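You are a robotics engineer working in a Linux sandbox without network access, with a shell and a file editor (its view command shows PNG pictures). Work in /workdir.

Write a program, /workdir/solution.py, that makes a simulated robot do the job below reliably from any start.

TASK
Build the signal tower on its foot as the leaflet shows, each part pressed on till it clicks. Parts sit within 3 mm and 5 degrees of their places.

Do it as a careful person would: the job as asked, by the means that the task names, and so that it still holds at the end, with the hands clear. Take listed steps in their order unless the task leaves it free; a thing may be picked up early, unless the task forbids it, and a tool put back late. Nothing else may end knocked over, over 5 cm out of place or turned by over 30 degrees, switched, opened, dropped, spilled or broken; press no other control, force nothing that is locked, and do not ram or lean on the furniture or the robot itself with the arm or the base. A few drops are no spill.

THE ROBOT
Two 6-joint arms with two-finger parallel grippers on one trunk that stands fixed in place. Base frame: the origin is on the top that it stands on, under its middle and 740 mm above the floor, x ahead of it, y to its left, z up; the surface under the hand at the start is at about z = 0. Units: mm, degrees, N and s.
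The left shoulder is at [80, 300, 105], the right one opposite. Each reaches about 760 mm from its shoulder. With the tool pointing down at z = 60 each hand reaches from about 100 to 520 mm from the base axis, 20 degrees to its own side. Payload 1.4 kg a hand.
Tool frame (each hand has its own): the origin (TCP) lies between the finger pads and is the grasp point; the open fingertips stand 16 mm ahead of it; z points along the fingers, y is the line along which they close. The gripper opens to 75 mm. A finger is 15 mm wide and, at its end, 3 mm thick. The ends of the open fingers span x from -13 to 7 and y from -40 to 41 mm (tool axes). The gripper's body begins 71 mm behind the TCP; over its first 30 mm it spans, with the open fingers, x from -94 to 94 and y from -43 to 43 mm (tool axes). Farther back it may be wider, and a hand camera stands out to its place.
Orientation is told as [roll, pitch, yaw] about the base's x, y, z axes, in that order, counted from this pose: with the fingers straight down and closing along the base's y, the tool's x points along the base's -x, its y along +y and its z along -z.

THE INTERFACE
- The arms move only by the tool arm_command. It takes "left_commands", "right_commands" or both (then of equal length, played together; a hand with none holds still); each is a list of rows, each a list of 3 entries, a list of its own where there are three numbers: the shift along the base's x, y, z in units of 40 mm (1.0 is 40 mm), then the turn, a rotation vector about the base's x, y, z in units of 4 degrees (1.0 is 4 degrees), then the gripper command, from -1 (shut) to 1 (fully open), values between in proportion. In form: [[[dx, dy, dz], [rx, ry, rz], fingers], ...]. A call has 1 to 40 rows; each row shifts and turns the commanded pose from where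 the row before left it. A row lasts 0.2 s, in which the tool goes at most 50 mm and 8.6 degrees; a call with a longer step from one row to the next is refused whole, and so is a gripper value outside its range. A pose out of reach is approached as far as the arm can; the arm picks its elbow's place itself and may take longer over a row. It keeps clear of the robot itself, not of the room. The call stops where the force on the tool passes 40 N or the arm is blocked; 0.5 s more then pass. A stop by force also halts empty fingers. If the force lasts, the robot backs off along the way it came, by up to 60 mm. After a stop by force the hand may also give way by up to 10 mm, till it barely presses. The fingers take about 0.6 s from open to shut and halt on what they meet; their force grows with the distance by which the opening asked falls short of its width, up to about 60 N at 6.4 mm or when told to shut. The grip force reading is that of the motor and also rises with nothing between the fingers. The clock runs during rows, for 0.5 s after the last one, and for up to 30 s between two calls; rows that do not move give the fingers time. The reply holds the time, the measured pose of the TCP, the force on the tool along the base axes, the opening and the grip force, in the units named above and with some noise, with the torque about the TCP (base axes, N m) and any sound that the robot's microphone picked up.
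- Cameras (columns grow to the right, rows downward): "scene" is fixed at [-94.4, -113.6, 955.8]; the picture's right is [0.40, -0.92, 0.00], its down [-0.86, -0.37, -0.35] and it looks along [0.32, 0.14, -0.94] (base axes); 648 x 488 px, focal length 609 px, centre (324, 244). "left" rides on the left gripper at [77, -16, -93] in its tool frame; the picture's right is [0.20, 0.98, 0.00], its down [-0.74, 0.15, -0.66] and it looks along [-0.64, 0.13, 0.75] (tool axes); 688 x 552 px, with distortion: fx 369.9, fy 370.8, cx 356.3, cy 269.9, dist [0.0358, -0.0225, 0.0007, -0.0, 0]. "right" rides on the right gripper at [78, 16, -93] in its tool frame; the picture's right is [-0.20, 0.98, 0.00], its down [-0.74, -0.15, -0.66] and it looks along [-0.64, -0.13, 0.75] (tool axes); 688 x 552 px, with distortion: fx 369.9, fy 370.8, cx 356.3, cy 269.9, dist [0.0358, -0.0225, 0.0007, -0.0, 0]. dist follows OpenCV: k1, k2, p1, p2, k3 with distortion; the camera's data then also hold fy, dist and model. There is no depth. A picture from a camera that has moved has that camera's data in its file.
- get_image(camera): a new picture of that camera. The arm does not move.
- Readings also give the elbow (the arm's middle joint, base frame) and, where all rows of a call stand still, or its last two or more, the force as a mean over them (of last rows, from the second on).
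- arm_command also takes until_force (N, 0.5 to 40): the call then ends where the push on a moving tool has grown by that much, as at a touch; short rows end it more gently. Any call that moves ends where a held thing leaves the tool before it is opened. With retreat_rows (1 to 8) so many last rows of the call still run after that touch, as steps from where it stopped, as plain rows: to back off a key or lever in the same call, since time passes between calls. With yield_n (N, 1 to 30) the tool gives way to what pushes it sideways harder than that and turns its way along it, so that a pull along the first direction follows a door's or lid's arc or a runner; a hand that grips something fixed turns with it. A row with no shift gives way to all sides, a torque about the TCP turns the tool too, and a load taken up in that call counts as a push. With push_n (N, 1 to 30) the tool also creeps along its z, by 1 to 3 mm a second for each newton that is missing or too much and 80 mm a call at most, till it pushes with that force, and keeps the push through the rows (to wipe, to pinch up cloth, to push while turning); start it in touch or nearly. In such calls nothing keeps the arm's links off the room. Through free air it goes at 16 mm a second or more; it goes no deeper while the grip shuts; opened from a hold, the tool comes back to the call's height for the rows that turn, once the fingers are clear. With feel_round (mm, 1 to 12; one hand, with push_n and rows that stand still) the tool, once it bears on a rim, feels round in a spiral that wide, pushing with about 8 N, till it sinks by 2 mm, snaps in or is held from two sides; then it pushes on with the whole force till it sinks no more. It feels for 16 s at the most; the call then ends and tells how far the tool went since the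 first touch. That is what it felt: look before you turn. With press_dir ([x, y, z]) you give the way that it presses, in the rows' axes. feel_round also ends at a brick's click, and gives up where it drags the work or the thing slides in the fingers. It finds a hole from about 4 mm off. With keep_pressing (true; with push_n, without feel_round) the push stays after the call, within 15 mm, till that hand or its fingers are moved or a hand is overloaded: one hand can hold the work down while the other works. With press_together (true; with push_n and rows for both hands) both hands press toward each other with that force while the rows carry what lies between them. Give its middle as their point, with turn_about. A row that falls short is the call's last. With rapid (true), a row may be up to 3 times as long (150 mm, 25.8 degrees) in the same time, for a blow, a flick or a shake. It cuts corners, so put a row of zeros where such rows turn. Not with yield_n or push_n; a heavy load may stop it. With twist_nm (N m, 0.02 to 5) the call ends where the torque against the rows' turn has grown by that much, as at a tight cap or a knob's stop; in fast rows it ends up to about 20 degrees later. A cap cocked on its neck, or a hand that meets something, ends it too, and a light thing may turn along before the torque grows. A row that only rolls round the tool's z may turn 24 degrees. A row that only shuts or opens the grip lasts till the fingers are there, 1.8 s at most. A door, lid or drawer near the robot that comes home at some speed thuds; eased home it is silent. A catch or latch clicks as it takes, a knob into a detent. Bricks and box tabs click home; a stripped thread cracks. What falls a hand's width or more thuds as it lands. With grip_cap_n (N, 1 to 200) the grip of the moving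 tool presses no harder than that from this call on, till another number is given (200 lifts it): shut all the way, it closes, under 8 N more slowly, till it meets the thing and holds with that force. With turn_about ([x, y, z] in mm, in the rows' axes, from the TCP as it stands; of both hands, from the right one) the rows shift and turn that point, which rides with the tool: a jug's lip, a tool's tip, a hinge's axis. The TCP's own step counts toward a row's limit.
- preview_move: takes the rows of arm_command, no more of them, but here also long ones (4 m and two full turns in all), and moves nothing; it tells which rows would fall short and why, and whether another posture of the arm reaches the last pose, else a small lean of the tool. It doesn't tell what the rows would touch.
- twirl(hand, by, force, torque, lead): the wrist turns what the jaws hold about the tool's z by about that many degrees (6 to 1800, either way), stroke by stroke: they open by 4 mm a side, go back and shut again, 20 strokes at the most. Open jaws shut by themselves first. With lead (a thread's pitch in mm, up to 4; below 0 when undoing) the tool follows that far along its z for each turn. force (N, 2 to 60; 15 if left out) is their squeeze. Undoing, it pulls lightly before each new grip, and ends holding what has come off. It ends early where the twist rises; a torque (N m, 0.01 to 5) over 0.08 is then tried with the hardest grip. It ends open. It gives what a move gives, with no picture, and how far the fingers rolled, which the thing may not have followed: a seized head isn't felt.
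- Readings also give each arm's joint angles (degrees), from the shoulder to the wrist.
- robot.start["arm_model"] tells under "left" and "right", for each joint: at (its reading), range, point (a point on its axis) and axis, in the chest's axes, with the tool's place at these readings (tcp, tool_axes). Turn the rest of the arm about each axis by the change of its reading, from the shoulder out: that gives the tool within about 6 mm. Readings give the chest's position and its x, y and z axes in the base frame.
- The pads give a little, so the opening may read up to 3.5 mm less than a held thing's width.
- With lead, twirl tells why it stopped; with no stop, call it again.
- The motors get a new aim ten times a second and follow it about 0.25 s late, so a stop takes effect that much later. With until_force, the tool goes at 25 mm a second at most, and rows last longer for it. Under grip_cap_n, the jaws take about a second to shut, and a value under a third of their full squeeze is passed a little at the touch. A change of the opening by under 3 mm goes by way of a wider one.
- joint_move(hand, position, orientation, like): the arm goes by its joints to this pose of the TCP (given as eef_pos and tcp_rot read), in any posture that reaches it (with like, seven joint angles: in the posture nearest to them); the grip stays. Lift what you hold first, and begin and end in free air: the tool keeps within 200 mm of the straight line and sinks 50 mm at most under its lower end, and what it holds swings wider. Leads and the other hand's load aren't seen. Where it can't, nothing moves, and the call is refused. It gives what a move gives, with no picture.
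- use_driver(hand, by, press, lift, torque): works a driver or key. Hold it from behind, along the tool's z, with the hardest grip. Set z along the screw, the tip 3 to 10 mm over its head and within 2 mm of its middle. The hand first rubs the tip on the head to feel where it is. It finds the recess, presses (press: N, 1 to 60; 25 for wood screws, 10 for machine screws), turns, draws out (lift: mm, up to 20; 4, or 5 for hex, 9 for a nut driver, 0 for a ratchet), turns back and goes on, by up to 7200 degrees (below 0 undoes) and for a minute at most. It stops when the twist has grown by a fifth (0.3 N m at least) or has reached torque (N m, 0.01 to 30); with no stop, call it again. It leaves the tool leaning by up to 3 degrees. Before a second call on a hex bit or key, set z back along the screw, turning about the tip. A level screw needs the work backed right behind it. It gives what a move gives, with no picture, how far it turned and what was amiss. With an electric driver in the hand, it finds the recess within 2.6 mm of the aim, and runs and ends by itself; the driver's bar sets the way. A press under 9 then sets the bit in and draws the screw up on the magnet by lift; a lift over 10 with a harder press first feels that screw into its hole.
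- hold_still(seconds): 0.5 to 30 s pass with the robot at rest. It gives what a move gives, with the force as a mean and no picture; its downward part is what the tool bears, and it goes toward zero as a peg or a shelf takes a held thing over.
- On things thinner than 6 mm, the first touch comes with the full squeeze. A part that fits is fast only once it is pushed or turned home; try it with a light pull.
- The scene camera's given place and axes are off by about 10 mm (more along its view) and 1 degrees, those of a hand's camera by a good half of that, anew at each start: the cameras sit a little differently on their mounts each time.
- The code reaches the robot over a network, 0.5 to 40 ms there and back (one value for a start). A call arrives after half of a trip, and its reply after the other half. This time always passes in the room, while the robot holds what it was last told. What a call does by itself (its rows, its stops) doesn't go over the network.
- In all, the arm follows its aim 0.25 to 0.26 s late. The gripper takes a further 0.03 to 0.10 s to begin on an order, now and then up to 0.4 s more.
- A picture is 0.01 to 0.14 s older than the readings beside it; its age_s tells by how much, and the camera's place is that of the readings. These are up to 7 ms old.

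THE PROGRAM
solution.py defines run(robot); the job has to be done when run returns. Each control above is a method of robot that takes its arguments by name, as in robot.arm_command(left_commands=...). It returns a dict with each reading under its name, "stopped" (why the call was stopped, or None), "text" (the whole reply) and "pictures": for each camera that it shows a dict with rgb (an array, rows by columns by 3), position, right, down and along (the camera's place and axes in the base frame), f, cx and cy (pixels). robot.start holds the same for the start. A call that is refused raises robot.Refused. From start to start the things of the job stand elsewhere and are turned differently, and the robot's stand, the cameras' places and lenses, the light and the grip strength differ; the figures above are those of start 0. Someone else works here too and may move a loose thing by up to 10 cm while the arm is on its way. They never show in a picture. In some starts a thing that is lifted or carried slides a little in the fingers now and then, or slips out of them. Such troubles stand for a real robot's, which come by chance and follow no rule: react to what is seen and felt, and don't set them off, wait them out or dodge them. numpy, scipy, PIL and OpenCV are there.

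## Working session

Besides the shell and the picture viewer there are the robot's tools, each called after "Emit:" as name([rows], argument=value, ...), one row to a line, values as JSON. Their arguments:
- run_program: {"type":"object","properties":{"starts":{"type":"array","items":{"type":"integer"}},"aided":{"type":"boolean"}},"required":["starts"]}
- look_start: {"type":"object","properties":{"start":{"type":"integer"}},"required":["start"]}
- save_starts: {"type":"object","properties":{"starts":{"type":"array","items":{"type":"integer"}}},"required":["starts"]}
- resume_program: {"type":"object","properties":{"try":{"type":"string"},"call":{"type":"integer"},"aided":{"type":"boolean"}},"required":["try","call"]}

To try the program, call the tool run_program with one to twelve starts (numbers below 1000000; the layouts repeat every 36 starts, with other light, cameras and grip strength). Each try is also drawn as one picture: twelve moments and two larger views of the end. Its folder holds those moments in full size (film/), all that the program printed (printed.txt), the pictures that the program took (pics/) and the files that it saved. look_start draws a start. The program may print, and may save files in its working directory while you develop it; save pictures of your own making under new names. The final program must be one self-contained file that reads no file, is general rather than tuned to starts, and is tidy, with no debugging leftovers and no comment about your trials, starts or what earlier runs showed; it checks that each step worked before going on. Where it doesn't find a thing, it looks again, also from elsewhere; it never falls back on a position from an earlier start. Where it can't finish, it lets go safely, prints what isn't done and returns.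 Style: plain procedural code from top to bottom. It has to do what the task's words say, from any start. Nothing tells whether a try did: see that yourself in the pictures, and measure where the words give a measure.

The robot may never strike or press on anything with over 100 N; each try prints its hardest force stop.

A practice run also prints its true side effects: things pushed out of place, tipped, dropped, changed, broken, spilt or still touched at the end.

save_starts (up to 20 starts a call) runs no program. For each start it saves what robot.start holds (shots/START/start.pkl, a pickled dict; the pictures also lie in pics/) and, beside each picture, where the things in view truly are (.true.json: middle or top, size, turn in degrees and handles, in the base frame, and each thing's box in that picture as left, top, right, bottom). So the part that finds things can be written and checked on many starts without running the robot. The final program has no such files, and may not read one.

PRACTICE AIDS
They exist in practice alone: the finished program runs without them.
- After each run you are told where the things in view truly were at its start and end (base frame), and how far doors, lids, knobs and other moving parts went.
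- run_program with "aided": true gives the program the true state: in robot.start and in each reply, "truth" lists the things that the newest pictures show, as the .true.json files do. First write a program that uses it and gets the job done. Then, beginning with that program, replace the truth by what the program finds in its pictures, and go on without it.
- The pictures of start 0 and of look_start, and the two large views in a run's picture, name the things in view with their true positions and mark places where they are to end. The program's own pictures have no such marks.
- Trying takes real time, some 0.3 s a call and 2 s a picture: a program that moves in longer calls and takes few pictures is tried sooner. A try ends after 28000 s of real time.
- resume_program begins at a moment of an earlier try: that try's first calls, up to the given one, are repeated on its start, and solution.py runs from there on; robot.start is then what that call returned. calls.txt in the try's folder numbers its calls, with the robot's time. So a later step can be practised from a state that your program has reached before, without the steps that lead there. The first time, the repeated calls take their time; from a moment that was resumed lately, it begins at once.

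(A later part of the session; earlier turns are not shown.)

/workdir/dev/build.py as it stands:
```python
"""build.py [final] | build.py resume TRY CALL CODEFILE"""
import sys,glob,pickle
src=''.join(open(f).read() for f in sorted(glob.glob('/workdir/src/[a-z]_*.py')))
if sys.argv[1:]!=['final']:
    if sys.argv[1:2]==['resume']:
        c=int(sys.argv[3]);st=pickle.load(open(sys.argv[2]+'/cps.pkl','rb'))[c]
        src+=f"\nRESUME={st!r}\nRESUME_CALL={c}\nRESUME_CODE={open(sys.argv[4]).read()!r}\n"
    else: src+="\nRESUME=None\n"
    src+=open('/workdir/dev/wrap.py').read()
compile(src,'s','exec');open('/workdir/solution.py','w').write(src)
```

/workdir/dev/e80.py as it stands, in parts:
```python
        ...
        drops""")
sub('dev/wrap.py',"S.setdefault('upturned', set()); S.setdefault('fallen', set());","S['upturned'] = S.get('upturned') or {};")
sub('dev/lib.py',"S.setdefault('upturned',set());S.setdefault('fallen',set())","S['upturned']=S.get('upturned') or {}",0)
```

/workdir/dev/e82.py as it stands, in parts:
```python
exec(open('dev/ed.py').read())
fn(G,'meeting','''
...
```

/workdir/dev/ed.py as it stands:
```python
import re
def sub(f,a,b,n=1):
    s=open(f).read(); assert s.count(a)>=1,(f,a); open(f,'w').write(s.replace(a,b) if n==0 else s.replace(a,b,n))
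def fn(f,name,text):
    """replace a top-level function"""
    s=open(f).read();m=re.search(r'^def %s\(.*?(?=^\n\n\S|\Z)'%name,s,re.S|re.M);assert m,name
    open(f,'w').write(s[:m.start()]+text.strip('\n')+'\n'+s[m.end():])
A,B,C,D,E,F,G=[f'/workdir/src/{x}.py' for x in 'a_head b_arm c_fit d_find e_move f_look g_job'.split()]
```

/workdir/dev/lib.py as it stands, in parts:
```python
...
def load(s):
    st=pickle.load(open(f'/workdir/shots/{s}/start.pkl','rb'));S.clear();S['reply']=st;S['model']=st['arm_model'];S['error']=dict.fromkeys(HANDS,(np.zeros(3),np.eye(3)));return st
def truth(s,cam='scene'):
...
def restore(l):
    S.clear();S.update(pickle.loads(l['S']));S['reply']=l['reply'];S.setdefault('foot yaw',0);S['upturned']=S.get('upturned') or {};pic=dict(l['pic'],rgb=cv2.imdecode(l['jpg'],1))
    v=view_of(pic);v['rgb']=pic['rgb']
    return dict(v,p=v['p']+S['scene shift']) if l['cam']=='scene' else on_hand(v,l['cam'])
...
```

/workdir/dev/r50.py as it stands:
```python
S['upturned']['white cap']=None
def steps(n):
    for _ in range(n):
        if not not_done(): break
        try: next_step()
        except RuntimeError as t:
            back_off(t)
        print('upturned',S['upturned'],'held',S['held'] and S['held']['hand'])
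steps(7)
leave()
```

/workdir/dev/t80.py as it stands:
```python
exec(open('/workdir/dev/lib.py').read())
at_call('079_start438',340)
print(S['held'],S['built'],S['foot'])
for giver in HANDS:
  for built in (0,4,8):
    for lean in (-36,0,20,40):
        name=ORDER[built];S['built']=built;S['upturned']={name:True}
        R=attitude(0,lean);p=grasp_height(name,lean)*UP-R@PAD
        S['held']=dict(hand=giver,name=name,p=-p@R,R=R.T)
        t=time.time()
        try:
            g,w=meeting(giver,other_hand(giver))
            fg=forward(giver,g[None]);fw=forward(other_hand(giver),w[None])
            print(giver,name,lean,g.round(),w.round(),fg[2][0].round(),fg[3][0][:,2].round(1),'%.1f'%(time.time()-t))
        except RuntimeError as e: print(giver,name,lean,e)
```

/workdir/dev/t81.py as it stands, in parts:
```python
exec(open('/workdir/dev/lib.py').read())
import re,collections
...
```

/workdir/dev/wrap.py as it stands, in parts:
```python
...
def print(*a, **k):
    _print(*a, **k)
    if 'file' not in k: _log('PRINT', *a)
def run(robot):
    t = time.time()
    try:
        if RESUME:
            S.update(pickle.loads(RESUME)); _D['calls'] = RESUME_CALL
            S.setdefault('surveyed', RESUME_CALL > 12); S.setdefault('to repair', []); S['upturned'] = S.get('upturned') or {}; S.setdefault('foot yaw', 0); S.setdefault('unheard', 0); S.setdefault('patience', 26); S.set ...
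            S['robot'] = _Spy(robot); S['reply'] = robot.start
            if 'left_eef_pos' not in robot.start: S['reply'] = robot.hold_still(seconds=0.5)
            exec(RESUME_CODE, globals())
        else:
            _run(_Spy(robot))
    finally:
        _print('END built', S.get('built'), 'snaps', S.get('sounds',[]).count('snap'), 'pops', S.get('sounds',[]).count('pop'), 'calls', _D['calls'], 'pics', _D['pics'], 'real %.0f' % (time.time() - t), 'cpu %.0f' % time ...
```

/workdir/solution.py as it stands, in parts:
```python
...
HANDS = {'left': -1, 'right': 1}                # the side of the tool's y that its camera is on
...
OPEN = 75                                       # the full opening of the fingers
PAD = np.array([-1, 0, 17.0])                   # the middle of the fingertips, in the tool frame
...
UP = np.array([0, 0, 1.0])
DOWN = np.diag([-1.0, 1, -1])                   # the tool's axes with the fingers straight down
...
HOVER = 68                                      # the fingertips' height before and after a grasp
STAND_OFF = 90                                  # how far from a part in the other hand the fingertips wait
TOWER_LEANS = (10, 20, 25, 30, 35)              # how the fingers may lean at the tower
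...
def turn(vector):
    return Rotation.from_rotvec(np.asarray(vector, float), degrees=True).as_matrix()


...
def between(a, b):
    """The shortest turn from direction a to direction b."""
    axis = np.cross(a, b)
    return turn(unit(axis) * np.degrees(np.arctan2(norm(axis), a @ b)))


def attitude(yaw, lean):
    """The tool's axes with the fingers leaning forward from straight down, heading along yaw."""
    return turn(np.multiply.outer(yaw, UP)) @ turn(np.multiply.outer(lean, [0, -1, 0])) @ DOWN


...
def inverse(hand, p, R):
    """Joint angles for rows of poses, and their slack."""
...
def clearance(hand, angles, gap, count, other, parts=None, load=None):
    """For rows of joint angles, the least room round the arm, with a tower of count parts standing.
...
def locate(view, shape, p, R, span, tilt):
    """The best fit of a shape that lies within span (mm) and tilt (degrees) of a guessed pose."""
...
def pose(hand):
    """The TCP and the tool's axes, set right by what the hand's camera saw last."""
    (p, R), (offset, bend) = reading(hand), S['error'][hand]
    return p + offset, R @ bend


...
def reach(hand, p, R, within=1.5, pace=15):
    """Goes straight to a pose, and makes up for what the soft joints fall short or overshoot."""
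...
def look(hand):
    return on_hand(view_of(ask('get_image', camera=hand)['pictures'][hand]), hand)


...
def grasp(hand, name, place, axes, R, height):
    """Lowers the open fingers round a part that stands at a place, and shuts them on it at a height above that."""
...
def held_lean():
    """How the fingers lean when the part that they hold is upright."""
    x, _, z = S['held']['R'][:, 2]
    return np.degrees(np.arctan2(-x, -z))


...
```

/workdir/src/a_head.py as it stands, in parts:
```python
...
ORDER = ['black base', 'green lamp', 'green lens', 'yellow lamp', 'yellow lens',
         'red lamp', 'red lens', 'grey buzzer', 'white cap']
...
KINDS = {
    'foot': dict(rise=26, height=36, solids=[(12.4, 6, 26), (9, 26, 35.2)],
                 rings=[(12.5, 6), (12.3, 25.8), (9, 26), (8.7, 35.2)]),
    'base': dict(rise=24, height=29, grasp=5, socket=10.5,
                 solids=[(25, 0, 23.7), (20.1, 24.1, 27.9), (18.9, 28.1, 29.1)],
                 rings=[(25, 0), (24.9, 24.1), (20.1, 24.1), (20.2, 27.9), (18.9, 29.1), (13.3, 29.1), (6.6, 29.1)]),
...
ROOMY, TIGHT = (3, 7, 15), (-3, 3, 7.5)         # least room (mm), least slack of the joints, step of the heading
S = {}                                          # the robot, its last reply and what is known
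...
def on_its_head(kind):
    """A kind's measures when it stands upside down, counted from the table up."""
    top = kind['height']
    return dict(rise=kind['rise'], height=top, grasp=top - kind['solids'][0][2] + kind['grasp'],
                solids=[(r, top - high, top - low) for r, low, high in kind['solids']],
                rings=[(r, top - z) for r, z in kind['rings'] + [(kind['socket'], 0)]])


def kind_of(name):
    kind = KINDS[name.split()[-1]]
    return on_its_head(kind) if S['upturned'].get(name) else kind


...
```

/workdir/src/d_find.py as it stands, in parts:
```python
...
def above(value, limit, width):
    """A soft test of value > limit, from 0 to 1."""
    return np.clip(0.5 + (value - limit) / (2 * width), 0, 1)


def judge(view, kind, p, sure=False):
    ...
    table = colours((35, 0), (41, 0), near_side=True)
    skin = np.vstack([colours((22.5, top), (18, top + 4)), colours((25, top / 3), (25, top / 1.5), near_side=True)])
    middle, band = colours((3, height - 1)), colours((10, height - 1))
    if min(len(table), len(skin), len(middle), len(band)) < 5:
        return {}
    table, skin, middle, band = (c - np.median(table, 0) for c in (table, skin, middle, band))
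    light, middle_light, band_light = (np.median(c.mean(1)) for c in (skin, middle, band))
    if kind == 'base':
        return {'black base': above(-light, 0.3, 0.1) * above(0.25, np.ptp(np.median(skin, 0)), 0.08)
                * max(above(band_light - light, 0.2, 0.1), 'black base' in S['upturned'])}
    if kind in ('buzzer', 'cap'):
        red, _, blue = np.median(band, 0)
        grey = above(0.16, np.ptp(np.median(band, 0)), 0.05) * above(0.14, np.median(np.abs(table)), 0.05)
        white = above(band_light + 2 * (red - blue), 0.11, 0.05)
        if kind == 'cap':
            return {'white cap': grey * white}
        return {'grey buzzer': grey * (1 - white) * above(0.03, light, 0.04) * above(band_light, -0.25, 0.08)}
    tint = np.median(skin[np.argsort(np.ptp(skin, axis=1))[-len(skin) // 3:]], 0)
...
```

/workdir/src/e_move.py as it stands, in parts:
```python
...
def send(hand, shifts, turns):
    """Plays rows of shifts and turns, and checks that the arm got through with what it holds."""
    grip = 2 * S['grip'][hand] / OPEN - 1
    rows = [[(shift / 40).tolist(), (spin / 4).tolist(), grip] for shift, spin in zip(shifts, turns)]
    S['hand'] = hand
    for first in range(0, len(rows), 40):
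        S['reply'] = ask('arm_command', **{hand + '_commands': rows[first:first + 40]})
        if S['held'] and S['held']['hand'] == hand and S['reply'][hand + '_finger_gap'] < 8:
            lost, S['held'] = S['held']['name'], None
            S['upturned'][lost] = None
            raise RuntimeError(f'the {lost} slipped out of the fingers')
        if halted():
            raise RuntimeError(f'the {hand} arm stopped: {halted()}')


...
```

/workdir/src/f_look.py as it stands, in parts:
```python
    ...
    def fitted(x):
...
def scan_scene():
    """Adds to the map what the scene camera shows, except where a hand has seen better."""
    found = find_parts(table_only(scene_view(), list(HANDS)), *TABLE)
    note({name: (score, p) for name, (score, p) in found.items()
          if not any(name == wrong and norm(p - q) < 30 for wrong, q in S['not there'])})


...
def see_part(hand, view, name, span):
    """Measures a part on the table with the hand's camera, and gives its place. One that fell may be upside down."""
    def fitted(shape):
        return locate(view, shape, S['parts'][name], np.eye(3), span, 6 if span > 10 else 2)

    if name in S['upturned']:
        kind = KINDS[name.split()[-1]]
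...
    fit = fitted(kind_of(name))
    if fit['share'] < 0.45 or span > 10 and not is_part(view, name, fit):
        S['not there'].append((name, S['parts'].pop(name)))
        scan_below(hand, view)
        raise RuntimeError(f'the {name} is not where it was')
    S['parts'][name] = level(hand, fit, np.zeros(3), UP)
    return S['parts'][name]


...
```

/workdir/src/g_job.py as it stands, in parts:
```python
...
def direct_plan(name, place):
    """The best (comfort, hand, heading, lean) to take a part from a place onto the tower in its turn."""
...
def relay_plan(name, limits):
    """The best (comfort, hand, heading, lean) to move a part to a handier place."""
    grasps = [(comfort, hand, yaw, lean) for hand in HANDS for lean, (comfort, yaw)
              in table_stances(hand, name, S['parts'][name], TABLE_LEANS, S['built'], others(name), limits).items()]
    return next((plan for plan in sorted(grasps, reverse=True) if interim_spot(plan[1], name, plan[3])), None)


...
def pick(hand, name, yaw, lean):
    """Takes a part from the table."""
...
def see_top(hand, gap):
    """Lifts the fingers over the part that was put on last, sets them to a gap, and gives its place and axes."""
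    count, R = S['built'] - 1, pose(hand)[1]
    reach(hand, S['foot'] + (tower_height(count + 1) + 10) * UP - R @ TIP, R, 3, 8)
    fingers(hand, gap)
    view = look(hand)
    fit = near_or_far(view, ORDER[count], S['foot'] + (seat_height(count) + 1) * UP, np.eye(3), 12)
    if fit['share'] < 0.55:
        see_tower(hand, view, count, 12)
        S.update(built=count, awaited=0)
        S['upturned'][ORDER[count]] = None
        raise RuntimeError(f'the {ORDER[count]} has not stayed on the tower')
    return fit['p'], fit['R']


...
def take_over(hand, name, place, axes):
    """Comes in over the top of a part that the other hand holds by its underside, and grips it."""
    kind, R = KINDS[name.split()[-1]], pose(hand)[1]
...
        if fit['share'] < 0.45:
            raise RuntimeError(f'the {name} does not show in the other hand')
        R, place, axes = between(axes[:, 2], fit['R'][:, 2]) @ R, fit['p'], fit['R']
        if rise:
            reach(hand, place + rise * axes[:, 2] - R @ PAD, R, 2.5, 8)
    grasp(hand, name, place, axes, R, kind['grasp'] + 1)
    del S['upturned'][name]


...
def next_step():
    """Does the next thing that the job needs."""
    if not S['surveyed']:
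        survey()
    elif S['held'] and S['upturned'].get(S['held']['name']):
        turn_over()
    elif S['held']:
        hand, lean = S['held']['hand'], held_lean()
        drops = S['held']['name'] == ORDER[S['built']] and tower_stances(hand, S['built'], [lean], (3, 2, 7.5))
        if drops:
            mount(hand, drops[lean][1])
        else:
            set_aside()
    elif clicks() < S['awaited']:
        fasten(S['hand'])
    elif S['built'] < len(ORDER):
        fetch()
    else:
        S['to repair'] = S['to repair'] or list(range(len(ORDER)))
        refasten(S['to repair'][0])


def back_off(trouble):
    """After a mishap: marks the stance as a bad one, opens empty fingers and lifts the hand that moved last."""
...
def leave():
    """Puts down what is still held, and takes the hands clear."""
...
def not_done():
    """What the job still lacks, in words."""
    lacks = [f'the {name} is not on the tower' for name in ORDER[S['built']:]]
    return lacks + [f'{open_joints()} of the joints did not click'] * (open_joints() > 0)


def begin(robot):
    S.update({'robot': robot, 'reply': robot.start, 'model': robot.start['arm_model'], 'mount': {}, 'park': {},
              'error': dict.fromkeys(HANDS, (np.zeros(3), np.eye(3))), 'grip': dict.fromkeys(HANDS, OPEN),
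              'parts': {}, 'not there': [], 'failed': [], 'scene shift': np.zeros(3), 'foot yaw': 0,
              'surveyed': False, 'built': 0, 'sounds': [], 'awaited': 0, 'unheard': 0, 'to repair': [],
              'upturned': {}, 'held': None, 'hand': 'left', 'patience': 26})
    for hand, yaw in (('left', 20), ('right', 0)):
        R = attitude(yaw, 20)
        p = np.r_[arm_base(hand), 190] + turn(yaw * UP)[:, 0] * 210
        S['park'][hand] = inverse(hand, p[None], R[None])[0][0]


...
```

```bash
cd /workdir && python3 - <<'EOF'
exec(open('dev/ed.py').read())
sub(F,"""    if name in S['upturned']:
        kind = KINDS[name.split()[-1]]
        S['upturned'][name] = fitted(on_its_head(kind))['score'] > 1.05 * fitted(kind)['score']
""","""    if name in S['upturned'] and not name.endswith('lamp'):
        kind = KINDS[name.split()[-1]]
        upright, upturned = (fit['score'] * fit['share'] for fit in map(fitted, (kind, on_its_head(kind))))
        S['upturned'][name] = upturned > 1.05 * upright
""")
EOF
W=150 dev/lg 085 87 87 'pic\| mv '; cat > dev/r52.py <<'EOF'
def steps(n):
    for _ in range(n):
        if not not_done() or S['patience']<=0: break
        try: next_step()
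        except RuntimeError as t:
            back_off(t)
        print('  built',S['built'],'upturned',S['upturned'],'held',S['held'] and (S['held']['hand'],S['held']['name']))
ORDER0=list(ORDER)
steps(6)
_,hand,yaw,lean=direct_plan('grey buzzer',S['parts']['grey buzzer']) or relay_plan('grey buzzer',ROOMY)
pick(hand,'grey buzzer',yaw,lean)
steps(2)
leave();scan_scene()
EOF
python3 dev/build.py resume runs/085_start433 196 dev/r52.py; grep -n "STEP\|PUT_DOWN" runs/085*/log.txt | tail -3
```

```text
[87]   locate (16, 6) share 0.83 8.9 d [1.6,2.8,7.1] tilt [-0.7,-1.2]
[87]   locate (16, 6) share 0.56 8.2 d [-0.5,-0.5,13.2] tilt [-0.7,-1.6]
[87]   locate (16, 6) share 0.47 6.3 d [-1.1,-1.4,26.0] tilt [-0.9,-1.9]
[87]   locate (16, 6) share 0.62 8.0 d [-0.9,-0.9,15.8] tilt [-0.8,-1.8]
[87]   locate (16, 6) share 0.76 5.7 d [-0.1,-0.3,25.3] tilt [-0.6,-1.4]
[87]   see_part green lens [200.6,141.0,0.0] err [-3.8,-5.8,-3.0] bend [-0.1,-1.2,0.1]
[87] PRINT flipped green lens [200.6,141.0,0.0]
[87] PICK right grey buzzer 20.8 35
[87] TRAVEL right [432.0,-262.5,68.0] 20.8 35
[87] PARK left
272:[174] STEP built 1 snaps 0 pops 0
288:[183] STEP built 1 snaps 1 pops 0
321:[196] PUT_DOWN right [180.0,-160.0,0.0] 94.4
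```

Emit:
resume_program(try="085_start433", call=196, aided=true)

```text
start 433: the program ran to its end; ended at 455 s after 122 calls; force stops 0; side effects: none; picture: runs/086_start433/film.png
truly, at the start (base frame, mm): black terminal base middle [217.0, 301.0, 15.0], turned 153.0 degrees; green lamp unit middle [173.0, -179.0, 19.0], turned 8.0 degrees; green lens middle [344.0, 182.0, 19.0], turned -38.0 degrees; yellow lamp unit middle [169.0, 36.0, 19.0], turned -56.0 degrees; yellow lens middle [392.0, -154.0, 19.0], turned -39.0 degrees; red lamp unit middle [307.0, -113.0, 19.0], turned 62.0 degrees; red lens middle [274.0, 72.0, 19.0], turned 35.0 degrees; grey buzzer middle [437.0, -256.0, 14.0], turned -50.0 degrees; white top cap middle [85.0, 126.0, 9.0], turned -93.0 degrees; orange finger pin middle [320.0, 405.0, 24.0], turned -90.0 degrees; orange finger pin middle [320.0, 445.0, 24.0], turned -90.0 degrees; leaflet middle [554.0, 26.0, 133.0], turned -88.0 degrees; leaflet middle [549.0, 670.0, 133.0], turned -90.0 degrees
truly, at the end (base frame, mm): black terminal base middle [280.0, -30.0, 41.0], turned -123.0 degrees; green lamp unit middle [280.0, -30.0, 69.0], turned 56.0 degrees; green lens middle [280.0, -30.0, 81.0], turned 125.0 degrees; yellow lamp unit middle [169.0, 36.0, 19.0], turned -56.0 degrees; yellow lens middle [398.0, -98.0, 19.0], turned -37.0 degrees; red lamp unit middle [307.0, -113.0, 19.0], turned 62.0 degrees; red lens middle [274.0, 72.0, 19.0], turned 35.0 degrees; grey buzzer middle [168.0, -150.0, 14.0], turned -73.0 degrees; white top cap middle [85.0, 126.0, 9.0], turned -93.0 degrees; orange finger pin middle [320.0, 405.0, 24.0], turned -90.0 degrees; orange finger pin middle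 [320.0, 445.0, 24.0], turned -90.0 degrees; brass air fitting middle [225.0, 462.0, 20.0], turned -90.0 degrees; brass air fitting middle [225.0, 508.0, 20.0], turned -90.0 degrees; leaflet middle [549.0, 670.0, 133.0], turned -90.0 degrees; leaflet middle [554.0, 26.0, 133.0], turned -88.0 degrees
  built 2 upturned {'green lens': None, 'grey buzzer': None} held None
  built 2 upturned {'green lens': None, 'grey buzzer': None} held None
  built 2 upturned {'green lens': np.True_, 'grey buzzer': None} held ('right', 'green lens')
  built 2 upturned {'grey buzzer': None} held ('left', 'green lens')
  built 3 upturned {'grey buzzer': None} held None
  built 3 upturned {'grey buzzer': None} held None
  built 3 upturned {} held ('right', 'grey buzzer')
  built 3 upturned {} held None
END built 3 snaps 3 pops 0 calls 318 pics 32 real 399 cpu 29
```

```bash
cd /workdir && grep -n "TAKE_OVER" -A14 runs/086*/log.txt | grep -v "pic" | cut -c1-150 | head -34; python3 - <<'EOF'
exec(open('dev/ed.py').read())
sub(A,"""def kind_of(name):
    kind = KINDS[name.split()[-1]]
    return on_its_head(kind) if S['upturned'].get(name) else kind
""","""def upside_down(name):
    return S['fallen'].get(name) == 'upside down'


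def kind_of(name):
    kind = KINDS[name.split()[-1]]
    return on_its_head(kind) if upside_down(name) else kind
""")
sub(E,"S['upturned'][lost] = None","S['fallen'][lost] = 'unknown'")
sub(G,"S['upturned'][ORDER[count]] = None","S['fallen'][ORDER[count]] = 'unknown'")
sub(D,"""        return {'black base': above(-light, 0.3, 0.1) * above(0.25, np.ptp(np.median(skin, 0)), 0.08)
                * max(above(band_light - light, 0.2, 0.1), 'black base' in S['upturned'])}""",
"""        brass = 'black base' in S['fallen'] or above(band_light - light, 0.2, 0.1)      # its underside has none
        return {'black base': brass * above(-light, 0.3, 0.1) * above(0.25, np.ptp(np.median(skin, 0)), 0.08)}""")
sub(F,"if name in S['upturned'] and","if name in S['fallen'] and")
sub(F,"S['upturned'][name] = upturned > 1.05 * upright","S['fallen'][name] = 'upside down' if upturned > 1.05 * upright else 'upright'")
sub(G,"del S['upturned'][name]","S['fallen'][name] = 'upright'")
sub(G,"S['upturned'].get(S['held']['name'])","upside_down(S['held']['name'])")
sub(G,"'upturned': {}, 'held'","'fallen': {}, 'held'")
sub('dev/wrap.py',"S['upturned'] = S.get('upturned') or {};","S['fallen'] = S.get('fallen') or {};")
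sub('dev/lib.py',"S['upturned']=S.get('upturned') or {}","S['fallen']=S.get('fallen') or {}",0)
sub('dev/lib.py',"S.clear();S['reply']=st;","S.clear();S['fallen']={};S['reply']=st;",0)
EOF
grep -n "upturned\|fallen" src/*.py; sed -n '/^def meeting/,/^def open_joints/p' src/g_job.py
```

```text
93:[233] TAKE_OVER left green lens [163.7,-29.6,328.6]
95-[234]   locate (56, 9) share 0.83 12.7 d [-13.9,15.3,14.7] tilt [2.6,-0.6]
96-[235]    mv l 4 [-18.0,-20.2,8.5] > [148.9,45.9,348.6] [-95.0,-5.2,14.3] F [-0.7,-0.5,1.5] g 74.8
97-[236]    mv l 2 [2.1,-0.6,-0.4] > [151.1,45.1,348.1] [-95.0,-5.2,14.4] F [-0.4,0.0,2.0] g 74.8
99-[237]   locate (10, 4) share 0.89 13.6 d [1.8,-0.2,1.4] tilt [-0.0,-0.0]
100-[238]    mv l 5 [-5.6,-35.2,2.1] > [144.9,10.3,349.1] [-94.8,-4.6,14.5] F [0.2,1.1,-1.8] g 74.8
102-[239]   locate (10, 4) share 0.83 11.0 d [1.0,-0.4,1.3] tilt [0.3,-0.1]
103-[239] GRASP left green lens [152.7,-14.9,346.0] 9
104-[240]    mv l 2 [0.1,-7.7,2.4] > [145.6,3.4,352.3] [-96.1,-4.9,14.7] F [0.2,1.2,0.4] g 74.8
105-[241]    mv l 3 [0.0,0.0,0.0] > [146.1,3.4,352.2] [-96.1,-5.4,15.0] F [0.7,-1.5,-0.5] g 48.9
106-[242]    mv r 3 [0.0,0.0,0.0] > [168.8,-17.2,325.3] [-160.3,-69.6,-119.5] F [-1.0,-0.6,-1.1] g 74.5
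107-[243]    mv r 7 [-9.7,-48.5,-1.1] > [159.0,-65.4,328.8] [-159.3,-68.8,-120.7] F [0.3,1.1,1.4] g 74.5
--
221:[293] TAKE_OVER right grey buzzer [379.4,19.3,264.2]
223-[294]   locate (56, 9) share 0.89 12.5 d [12.6,-11.5,-1.2] tilt [-1.3,0.7]
224-[295]    mv r 6 [22.1,34.8,-3.9] > [366.8,-34.6,258.1] [101.3,-14.0,-43.7] F [-1.5,-1.9,0.4] g 74.5
225-[296]    mv r 2 [2.1,-1.2,-0.7] > [370.4,-36.7,257.6] [101.5,-14.0,-44.1] F [-2.0,0.3,0.8] g 74.5
227-[297]   locate (10, 4) share 0.86 12.1 d [0.7,-0.8,0.1] tilt [-0.3,0.1]
228-[298]    mv r 4 [9.2,28.0,2.8] > [379.4,-8.1,258.3] [101.5,-13.4,-43.9] F [-1.6,-0.7,-0.3] g 74.5
230-[299]   locate (10, 4) share 0.83 10.3 d [-2.4,2.0,-0.1] tilt [0.2,-0.1]
231-[299] GRASP right grey buzzer [390.2,8.9,262.9] 5
232-[300]    mv r 2 [0.1,7.9,2.8] > [378.0,-1.0,263.4] [101.8,-13.7,-44.7] F [-0.6,-1.6,-2.2] g 74.5
233-[301]    mv r 2 [1.0,0.6,-1.6] > [379.5,-0.3,261.0] [101.4,-13.6,-44.7] F [-1.1,-0.5,1.4] g 74.5
234-[302]    mv r 3 [0.0,0.0,0.0] > [379.7,-0.2,261.1] [101.7,-13.8,-44.8] F [-0.7,0.2,0.9] g 48.6
235-[303]    mv l 3 [0.0,0.0,0.0] > [372.2,11.4,279.7] [-30.9,50.9,49.2] F [-0.4,-0.8,-0.3] g 74.8
src/a_head.py:121:    return S['fallen'].get(name) == 'upside down'
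src/d_find.py:52:        brass = 'black base' in S['fallen'] or above(band_light - light, 0.2, 0.1)      # its underside has none
src/e_move.py:43:            S['fallen'][lost] = 'unknown'
src/f_look.py:126:    if name in S['fallen'] and not name.endswith('lamp'):
src/f_look.py:128:        upright, upturned = (fit['score'] * fit['share'] for fit in map(fitted, (kind, on_its_head(kind))))
src/f_look.py:129:        S['fallen'][name] = 'upside down' if upturned > 1.05 * upright else 'upright'
src/g_job.py:274:        S['fallen'][ORDER[count]] = 'unknown'
src/g_job.py:398:    S['fallen'][name] = 'upright'
src/g_job.py:522:              'fallen': {}, 'held': None, 'hand': 'left', 'patience': 26})
def meeting(giver, taker):
    """Joint angles at which the hands face each other, with the held part between them and the taker still off it."""
    held, kind, count = S['held'], KINDS[S['held']['name'].split()[-1]], 12000
    rng = np.random.default_rng(S['patience'])
    place = rng.uniform((160, -150, 220), (420, 150, 420), (count, 3))
    axes = (turn(rng.normal(0, 17, (count, 3))) @ turn([-90 * HANDS[giver], 0, 0])
            @ turn(np.outer(rng.uniform(0, 360, count), UP)))
    up, R, across = axes[..., 2], axes @ DOWN @ attitude(0, held_lean()), axes @ attitude(90, 25)
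    across[::2] = axes[::2] @ attitude(-90, 25)
    gives, leaves = (inverse(giver, place + z * up - R @ held['p'], R) for z in kind['height'] - np.array([0, 50]))
    takes, waits = (inverse(taker, place + z * up - across @ PAD, across) for z in (0, STAND_OFF))
    slack, plans = np.min([gives[1], leaves[1], takes[1], waits[1]], 0), []
    for k in np.flatnonzero(slack > 6):
        room = min(clearance(hand, np.array([near[0][k], far[0][k]]), OPEN, S['built'], other[0][k]).min()
                   for hand, near, far, other in ((giver, gives, leaves, takes), (taker, takes, waits, gives)))
        plans += [(min(room, 15) + min(slack[k], 20) - place[k, 2] / 20, k)] * int(room > 5)
    if not plans:
        raise RuntimeError('the hands cannot meet')
    return gives[0][max(plans)[1]], waits[0][max(plans)[1]]


def take_over(hand, name, place, axes):
    """Comes in over the top of a part that the other hand holds by its underside, and grips it."""
    kind, R = KINDS[name.split()[-1]], pose(hand)[1]
    for span, rise in ((56, kind['height'] + 15), (10, kind['grasp'] + 8), (10, None)):
        fit = locate(look(hand), kind, place, axes, span, 9 if span > 10 else 4)
        if fit['share'] < 0.45:
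            raise RuntimeError(f'the {name} does not show in the other hand')
        R, place, axes = between(axes[:, 2], fit['R'][:, 2]) @ R, fit['p'], fit['R']
        if rise:
            reach(hand, place + rise * axes[:, 2] - R @ PAD, R, 2.5, 8)
    grasp(hand, name, place, axes, R, kind['grasp'] + 1)
    S['fallen'][name] = 'upright'


def turn_over():
    """Hands a part that is held upside down to the other hand, which then holds it the right way up."""
    giver, name = S['held']['hand'], S['held']['name']
    taker = other_hand(giver)
    gives, waits = meeting(giver, taker)
    park(taker)
    go_to_angles(giver, gives)
    see_held(giver, look(giver))
    p, R = pose(giver)
    axes = R @ S['held']['R'] @ DOWN
    S['grip'][taker] = OPEN
    go_to_angles(taker, waits)
    ways_back = {giver: p - 50 * axes[:, 2], taker: pose(taker)[0]}
    try:
        take_over(taker, name, p + R @ S['held']['p'] - kind_of(name)['height'] * axes[:, 2], axes)
    finally:
        free = other_hand(S['held']['hand'])
        fingers(free, OPEN)
        nudge(free, ways_back[free] - pose(free)[0], pace=8)
    see_held(taker, look(taker))


def open_joints():
```

```bash
cd /workdir && python3 - <<'EOF'
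exec(open('dev/ed.py').read())
fn(G,'meeting','''
def meeting(giver, taker):
    """Joint angles at which the hands face each other, with the held part between them and the taker still off it."""
    held, count, rng = S['held'], 12000, np.random.default_rng(S['patience'])
    place = rng.uniform((160, -150, 220), (420, 150, 420), (count, 3))
    toward_taker = turn(rng.normal(0, 17, (count, 3))) @ turn([-90 * HANDS[giver], 0, 0])
    axes = toward_taker @ turn(np.outer(rng.uniform(0, 360, count), UP))
    up, top = axes[..., 2], kind_of(held['name'])['height']
    R = axes @ DOWN @ attitude(0, held_lean())
    gives, leaves = (inverse(giver, place + z * up - R @ held['p'], R) for z in (top, top - DRAW_BACK))
    R = axes @ attitude(rng.choice((-90, 90), count), 25)
    takes, waits = (inverse(taker, place + z * up - R @ PAD, R) for z in (0, STAND_OFF))
    slack, plans = np.min([gives[1], leaves[1], takes[1], waits[1]], 0), []
    for k in np.flatnonzero(slack > 6):
        room = min(clearance(hand, np.array([near[0][k], far[0][k]]), OPEN, S['built'], other[0][k]).min()
                   for hand, near, far, other in ((giver, gives, leaves, takes), (taker, takes, waits, gives)))
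        if room > 5:
            plans.append((min(room, 15) + min(slack[k], 20) - place[k, 2] / 20, k))
    if not plans:
        raise RuntimeError('the hands cannot meet')
    _, best = max(plans)
    return gives[0][best], waits[0][best]
''')
fn(G,'take_over','''
def take_over(hand, name, place, axes):
    """Comes in over the top of a part that the other hand holds from beneath, and grips it."""
    kind, R = KINDS[name.split()[-1]], pose(hand)[1]
    for span, tilt, rise in ((56, 9, None), (10, 4, kind['height'] + 15), (10, 4, kind['grasp'] + 8)):
        if rise:
            reach(hand, place + rise * axes[:, 2] - R @ PAD, R, 2.5, 8)
        fit = locate(look(hand), kind, place, axes, span, tilt)
        if fit['share'] < 0.45:
            raise RuntimeError(f'the {name} does not show in the other hand')
        R, place, axes = between(axes[:, 2], fit['R'][:, 2]) @ R, fit['p'], fit['R']
    grasp(hand, name, place, axes, R, kind['grasp'] + 1)
    S['fallen'][name] = 'upright'
''')
sub(G,"p - 50 * axes[:, 2]","p - DRAW_BACK * axes[:, 2]")
sub(A,"STAND_OFF = 90                                  # how far from a part in the other hand the fingertips wait","STAND_OFF, DRAW_BACK = 90, 50                   # how far off a hand waits to take a part over, or goes having given it")
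EOF
sed -i "s/S\['upturned'\]={name:True}/S['fallen']={name:'upside down'}/" dev/t80.py; sed -i "s/for built in (0,4,8)/for built in (8,)/" dev/t80.py; python3 dev/t80.py | tail -8
python3 dev/build.py final; awk 'length>120' solution.py; wc -l solution.py; python3 -m pyflakes solution.py 2>&1 | head; python3 - <<'EOF'
import re,collections
s=open('/workdir/solution.py').read()
names=re.findall(r'^def (\w+)',s,re.M)+re.findall(r'^([A-Z_]+)\b',s,re.M)
print([n for n in names if len(re.findall(r'\b%s\b'%n,s))<2])
EOF
rm -rf dev/src_v13; cp -r src dev/src_v13; cp solution.py dev/final_v13.py
```

```text
left white cap -36 [ 51. -20. 117.  23.  54.  -2.] [ 13. -50. 139.  29.  37.  75.] [196.  -8. 232.] [-0.  -0.9 -0.4] 4.9
left white cap 0 [ 49. -19. 150. -54.  48.   4.] [  9. -67. 150.  16.  41.  75.] [208. -29. 232.] [-0.  -1.   0.1] 4.4
left white cap 20 [ 61. -38. 153. -41.  71.  11.] [ 15. -69. 154.   3.  38.  99.] [165. -10. 281.] [ 0.1 -1.   0.2] 4.4
left white cap 40 [ 17. -27. 101.  53.  53.  94.] [ 44. -23. 146. -61.  73.  54.] [273. 108. 352.] [ 0.4 -0.8 -0.5] 4.5
right white cap -36 [ 42. -49. 131.  31.  53.  -7.] [ 43. -36. 139.   5.  58.  82.] [172. -91. 235.] [ 0.1  0.9 -0.4] 4.9
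right white cap 0 [ 53. -43. 147. -25.  57. -19.] [ 21. -55. 153. -17.  40.  74.] [190. -14. 283.] [0.1 1.  0.1] 4.5
right white cap 20 [ 41. -50. 151. -19.  57.  95.] [ 48. -60. 156. -29.  59.  10.] [172. -51. 299.] [0.2 1.  0.1] 4.3
right white cap 40 [ 29.  13.  90.  37.  43. 101.] [ 12. -31. 159. -46.  57.  64.] [375.  27. 230.] [-0.   0.9 -0.5] 4.4
1555 solution.py
python3.13: No module named pyflakes
[]
```

```bash
cd /workdir && grep -n "slipped" runs/079_start435/log.txt | head -3; grep "STEP" runs/079_start435/log.txt | tail -8; sed -i "s/S\['upturned'\]\['white cap'\]=None/S['fallen']['white cap']='unknown'/; s/S\['upturned'\]/S['fallen']/" dev/r50.py; sed -i 's/steps(7)/steps(3)/' dev/r50.py; python3 dev/build.py resume runs/079_start438 316 dev/r50.py
```

```text
809:[355] BACK_OFF the white cap slipped out of the fingers
810:[355] PRINT the white cap slipped out of the fingers
[303] STEP built 7 snaps 7 pops 0
[314] STEP built 7 snaps 7 pops 0
[330] STEP built 8 snaps 7 pops 0
[341] STEP built 8 snaps 8 pops 0
[354] STEP built 8 snaps 8 pops 0
[357] STEP built 8 snaps 8 pops 0
[369] STEP built 8 snaps 8 pops 0
[379] STEP built 9 snaps 8 pops 0
```

Emit:
resume_program(try="079_start438", call=316)

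```text
start 438: the program ran to its end; ended at 423 s after 37 calls; force stops 0; side effects: none; picture: runs/087_start438/film.png
truly, at the start (base frame, mm): black terminal base middle [367.0, 41.0, 15.0], turned 36.0 degrees; green lamp unit middle [313.0, -193.0, 19.0], turned -72.0 degrees; green lens middle [246.0, 60.0, 19.0], turned 9.0 degrees; yellow lamp unit middle [315.0, 161.0, 19.0], turned 117.0 degrees; yellow lens middle [239.0, -276.0, 19.0], turned 159.0 degrees; red lamp unit middle [390.0, -64.0, 19.0], turned 102.0 degrees; red lens middle [146.0, -176.0, 19.0], turned 25.0 degrees; grey buzzer middle [433.0, -329.0, 14.0], turned 9.0 degrees; white top cap middle [179.0, 181.0, 9.0], turned 164.0 degrees; orange finger pin middle [320.0, 355.0, 24.0], turned -90.0 degrees; orange finger pin middle [320.0, 395.0, 24.0], turned -90.0 degrees; orange finger pin middle [320.0, 435.0, 24.0], turned -90.0 degrees; orange finger pin middle [320.0, 475.0, 24.0], turned -90.0 degrees; brass air fitting middle [225.0, 412.0, 20.0], turned -90.0 degrees; brass air fitting middle [225.0, 458.0, 20.0], turned -90.0 degrees; leaflet middle [585.0, -92.0, 133.0], turned -91.0 degrees
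truly, at the end (base frame, mm): black terminal base middle [280.0, -80.0, 41.0], turned 15.0 degrees; green lamp unit middle [280.0, -80.0, 69.0], turned -50.0 degrees; green lens middle [280.0, -80.0, 81.0], turned -8.0 degrees; yellow lamp unit middle [280.0, -80.0, 113.0], turned 84.0 degrees; yellow lens middle [280.0, -80.0, 125.0], turned -118.0 degrees; red lamp unit middle [280.0, -80.0, 158.0], turned 171.0 degrees; red lens middle [280.0, -80.0, 169.0], turned 90.0 degrees; grey buzzer middle [280.0, -80.0, 196.0], turned 59.0 degrees; white top cap middle [280.0, 74.0, 9.0], turned -93.0 degrees; brass air fitting middle [225.0, 412.0, 20.0], turned -90.0 degrees; brass air fitting middle [225.0, 458.0, 20.0], turned -90.0 degrees; orange finger pin middle [320.0, 475.0, 24.0], turned -90.0 degrees; leaflet middle [585.0, -92.0, 133.0], turned -91.0 degrees; leaflet middle [549.0, 620.0, 133.0], turned -90.0 degrees
upturned {'white cap': 'upside down'} held right
upturned {'white cap': 'upright'} held left
upturned {'white cap': 'upright'} held None
END built 8 snaps 8 pops 0 calls 353 pics 12 real 140 cpu 12
```

```bash
cd /workdir && python3 dev/build.py final && cmp solution.py dev/final_v13.py && ls runs | sed 's/.*start//' | sort -n | uniq | tail -5 | tr '\n' ' '; python3 -c "print([(s,s%36) for s in (468,472,480,482,483,486,488,490,492,496,501,503)])"
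```

```text
441 442 443 456 466 [(468, 0), (472, 4), (480, 12), (482, 14), (483, 15), (486, 18), (488, 20), (490, 22), (492, 24), (496, 28), (501, 33), (503, 35)]
```

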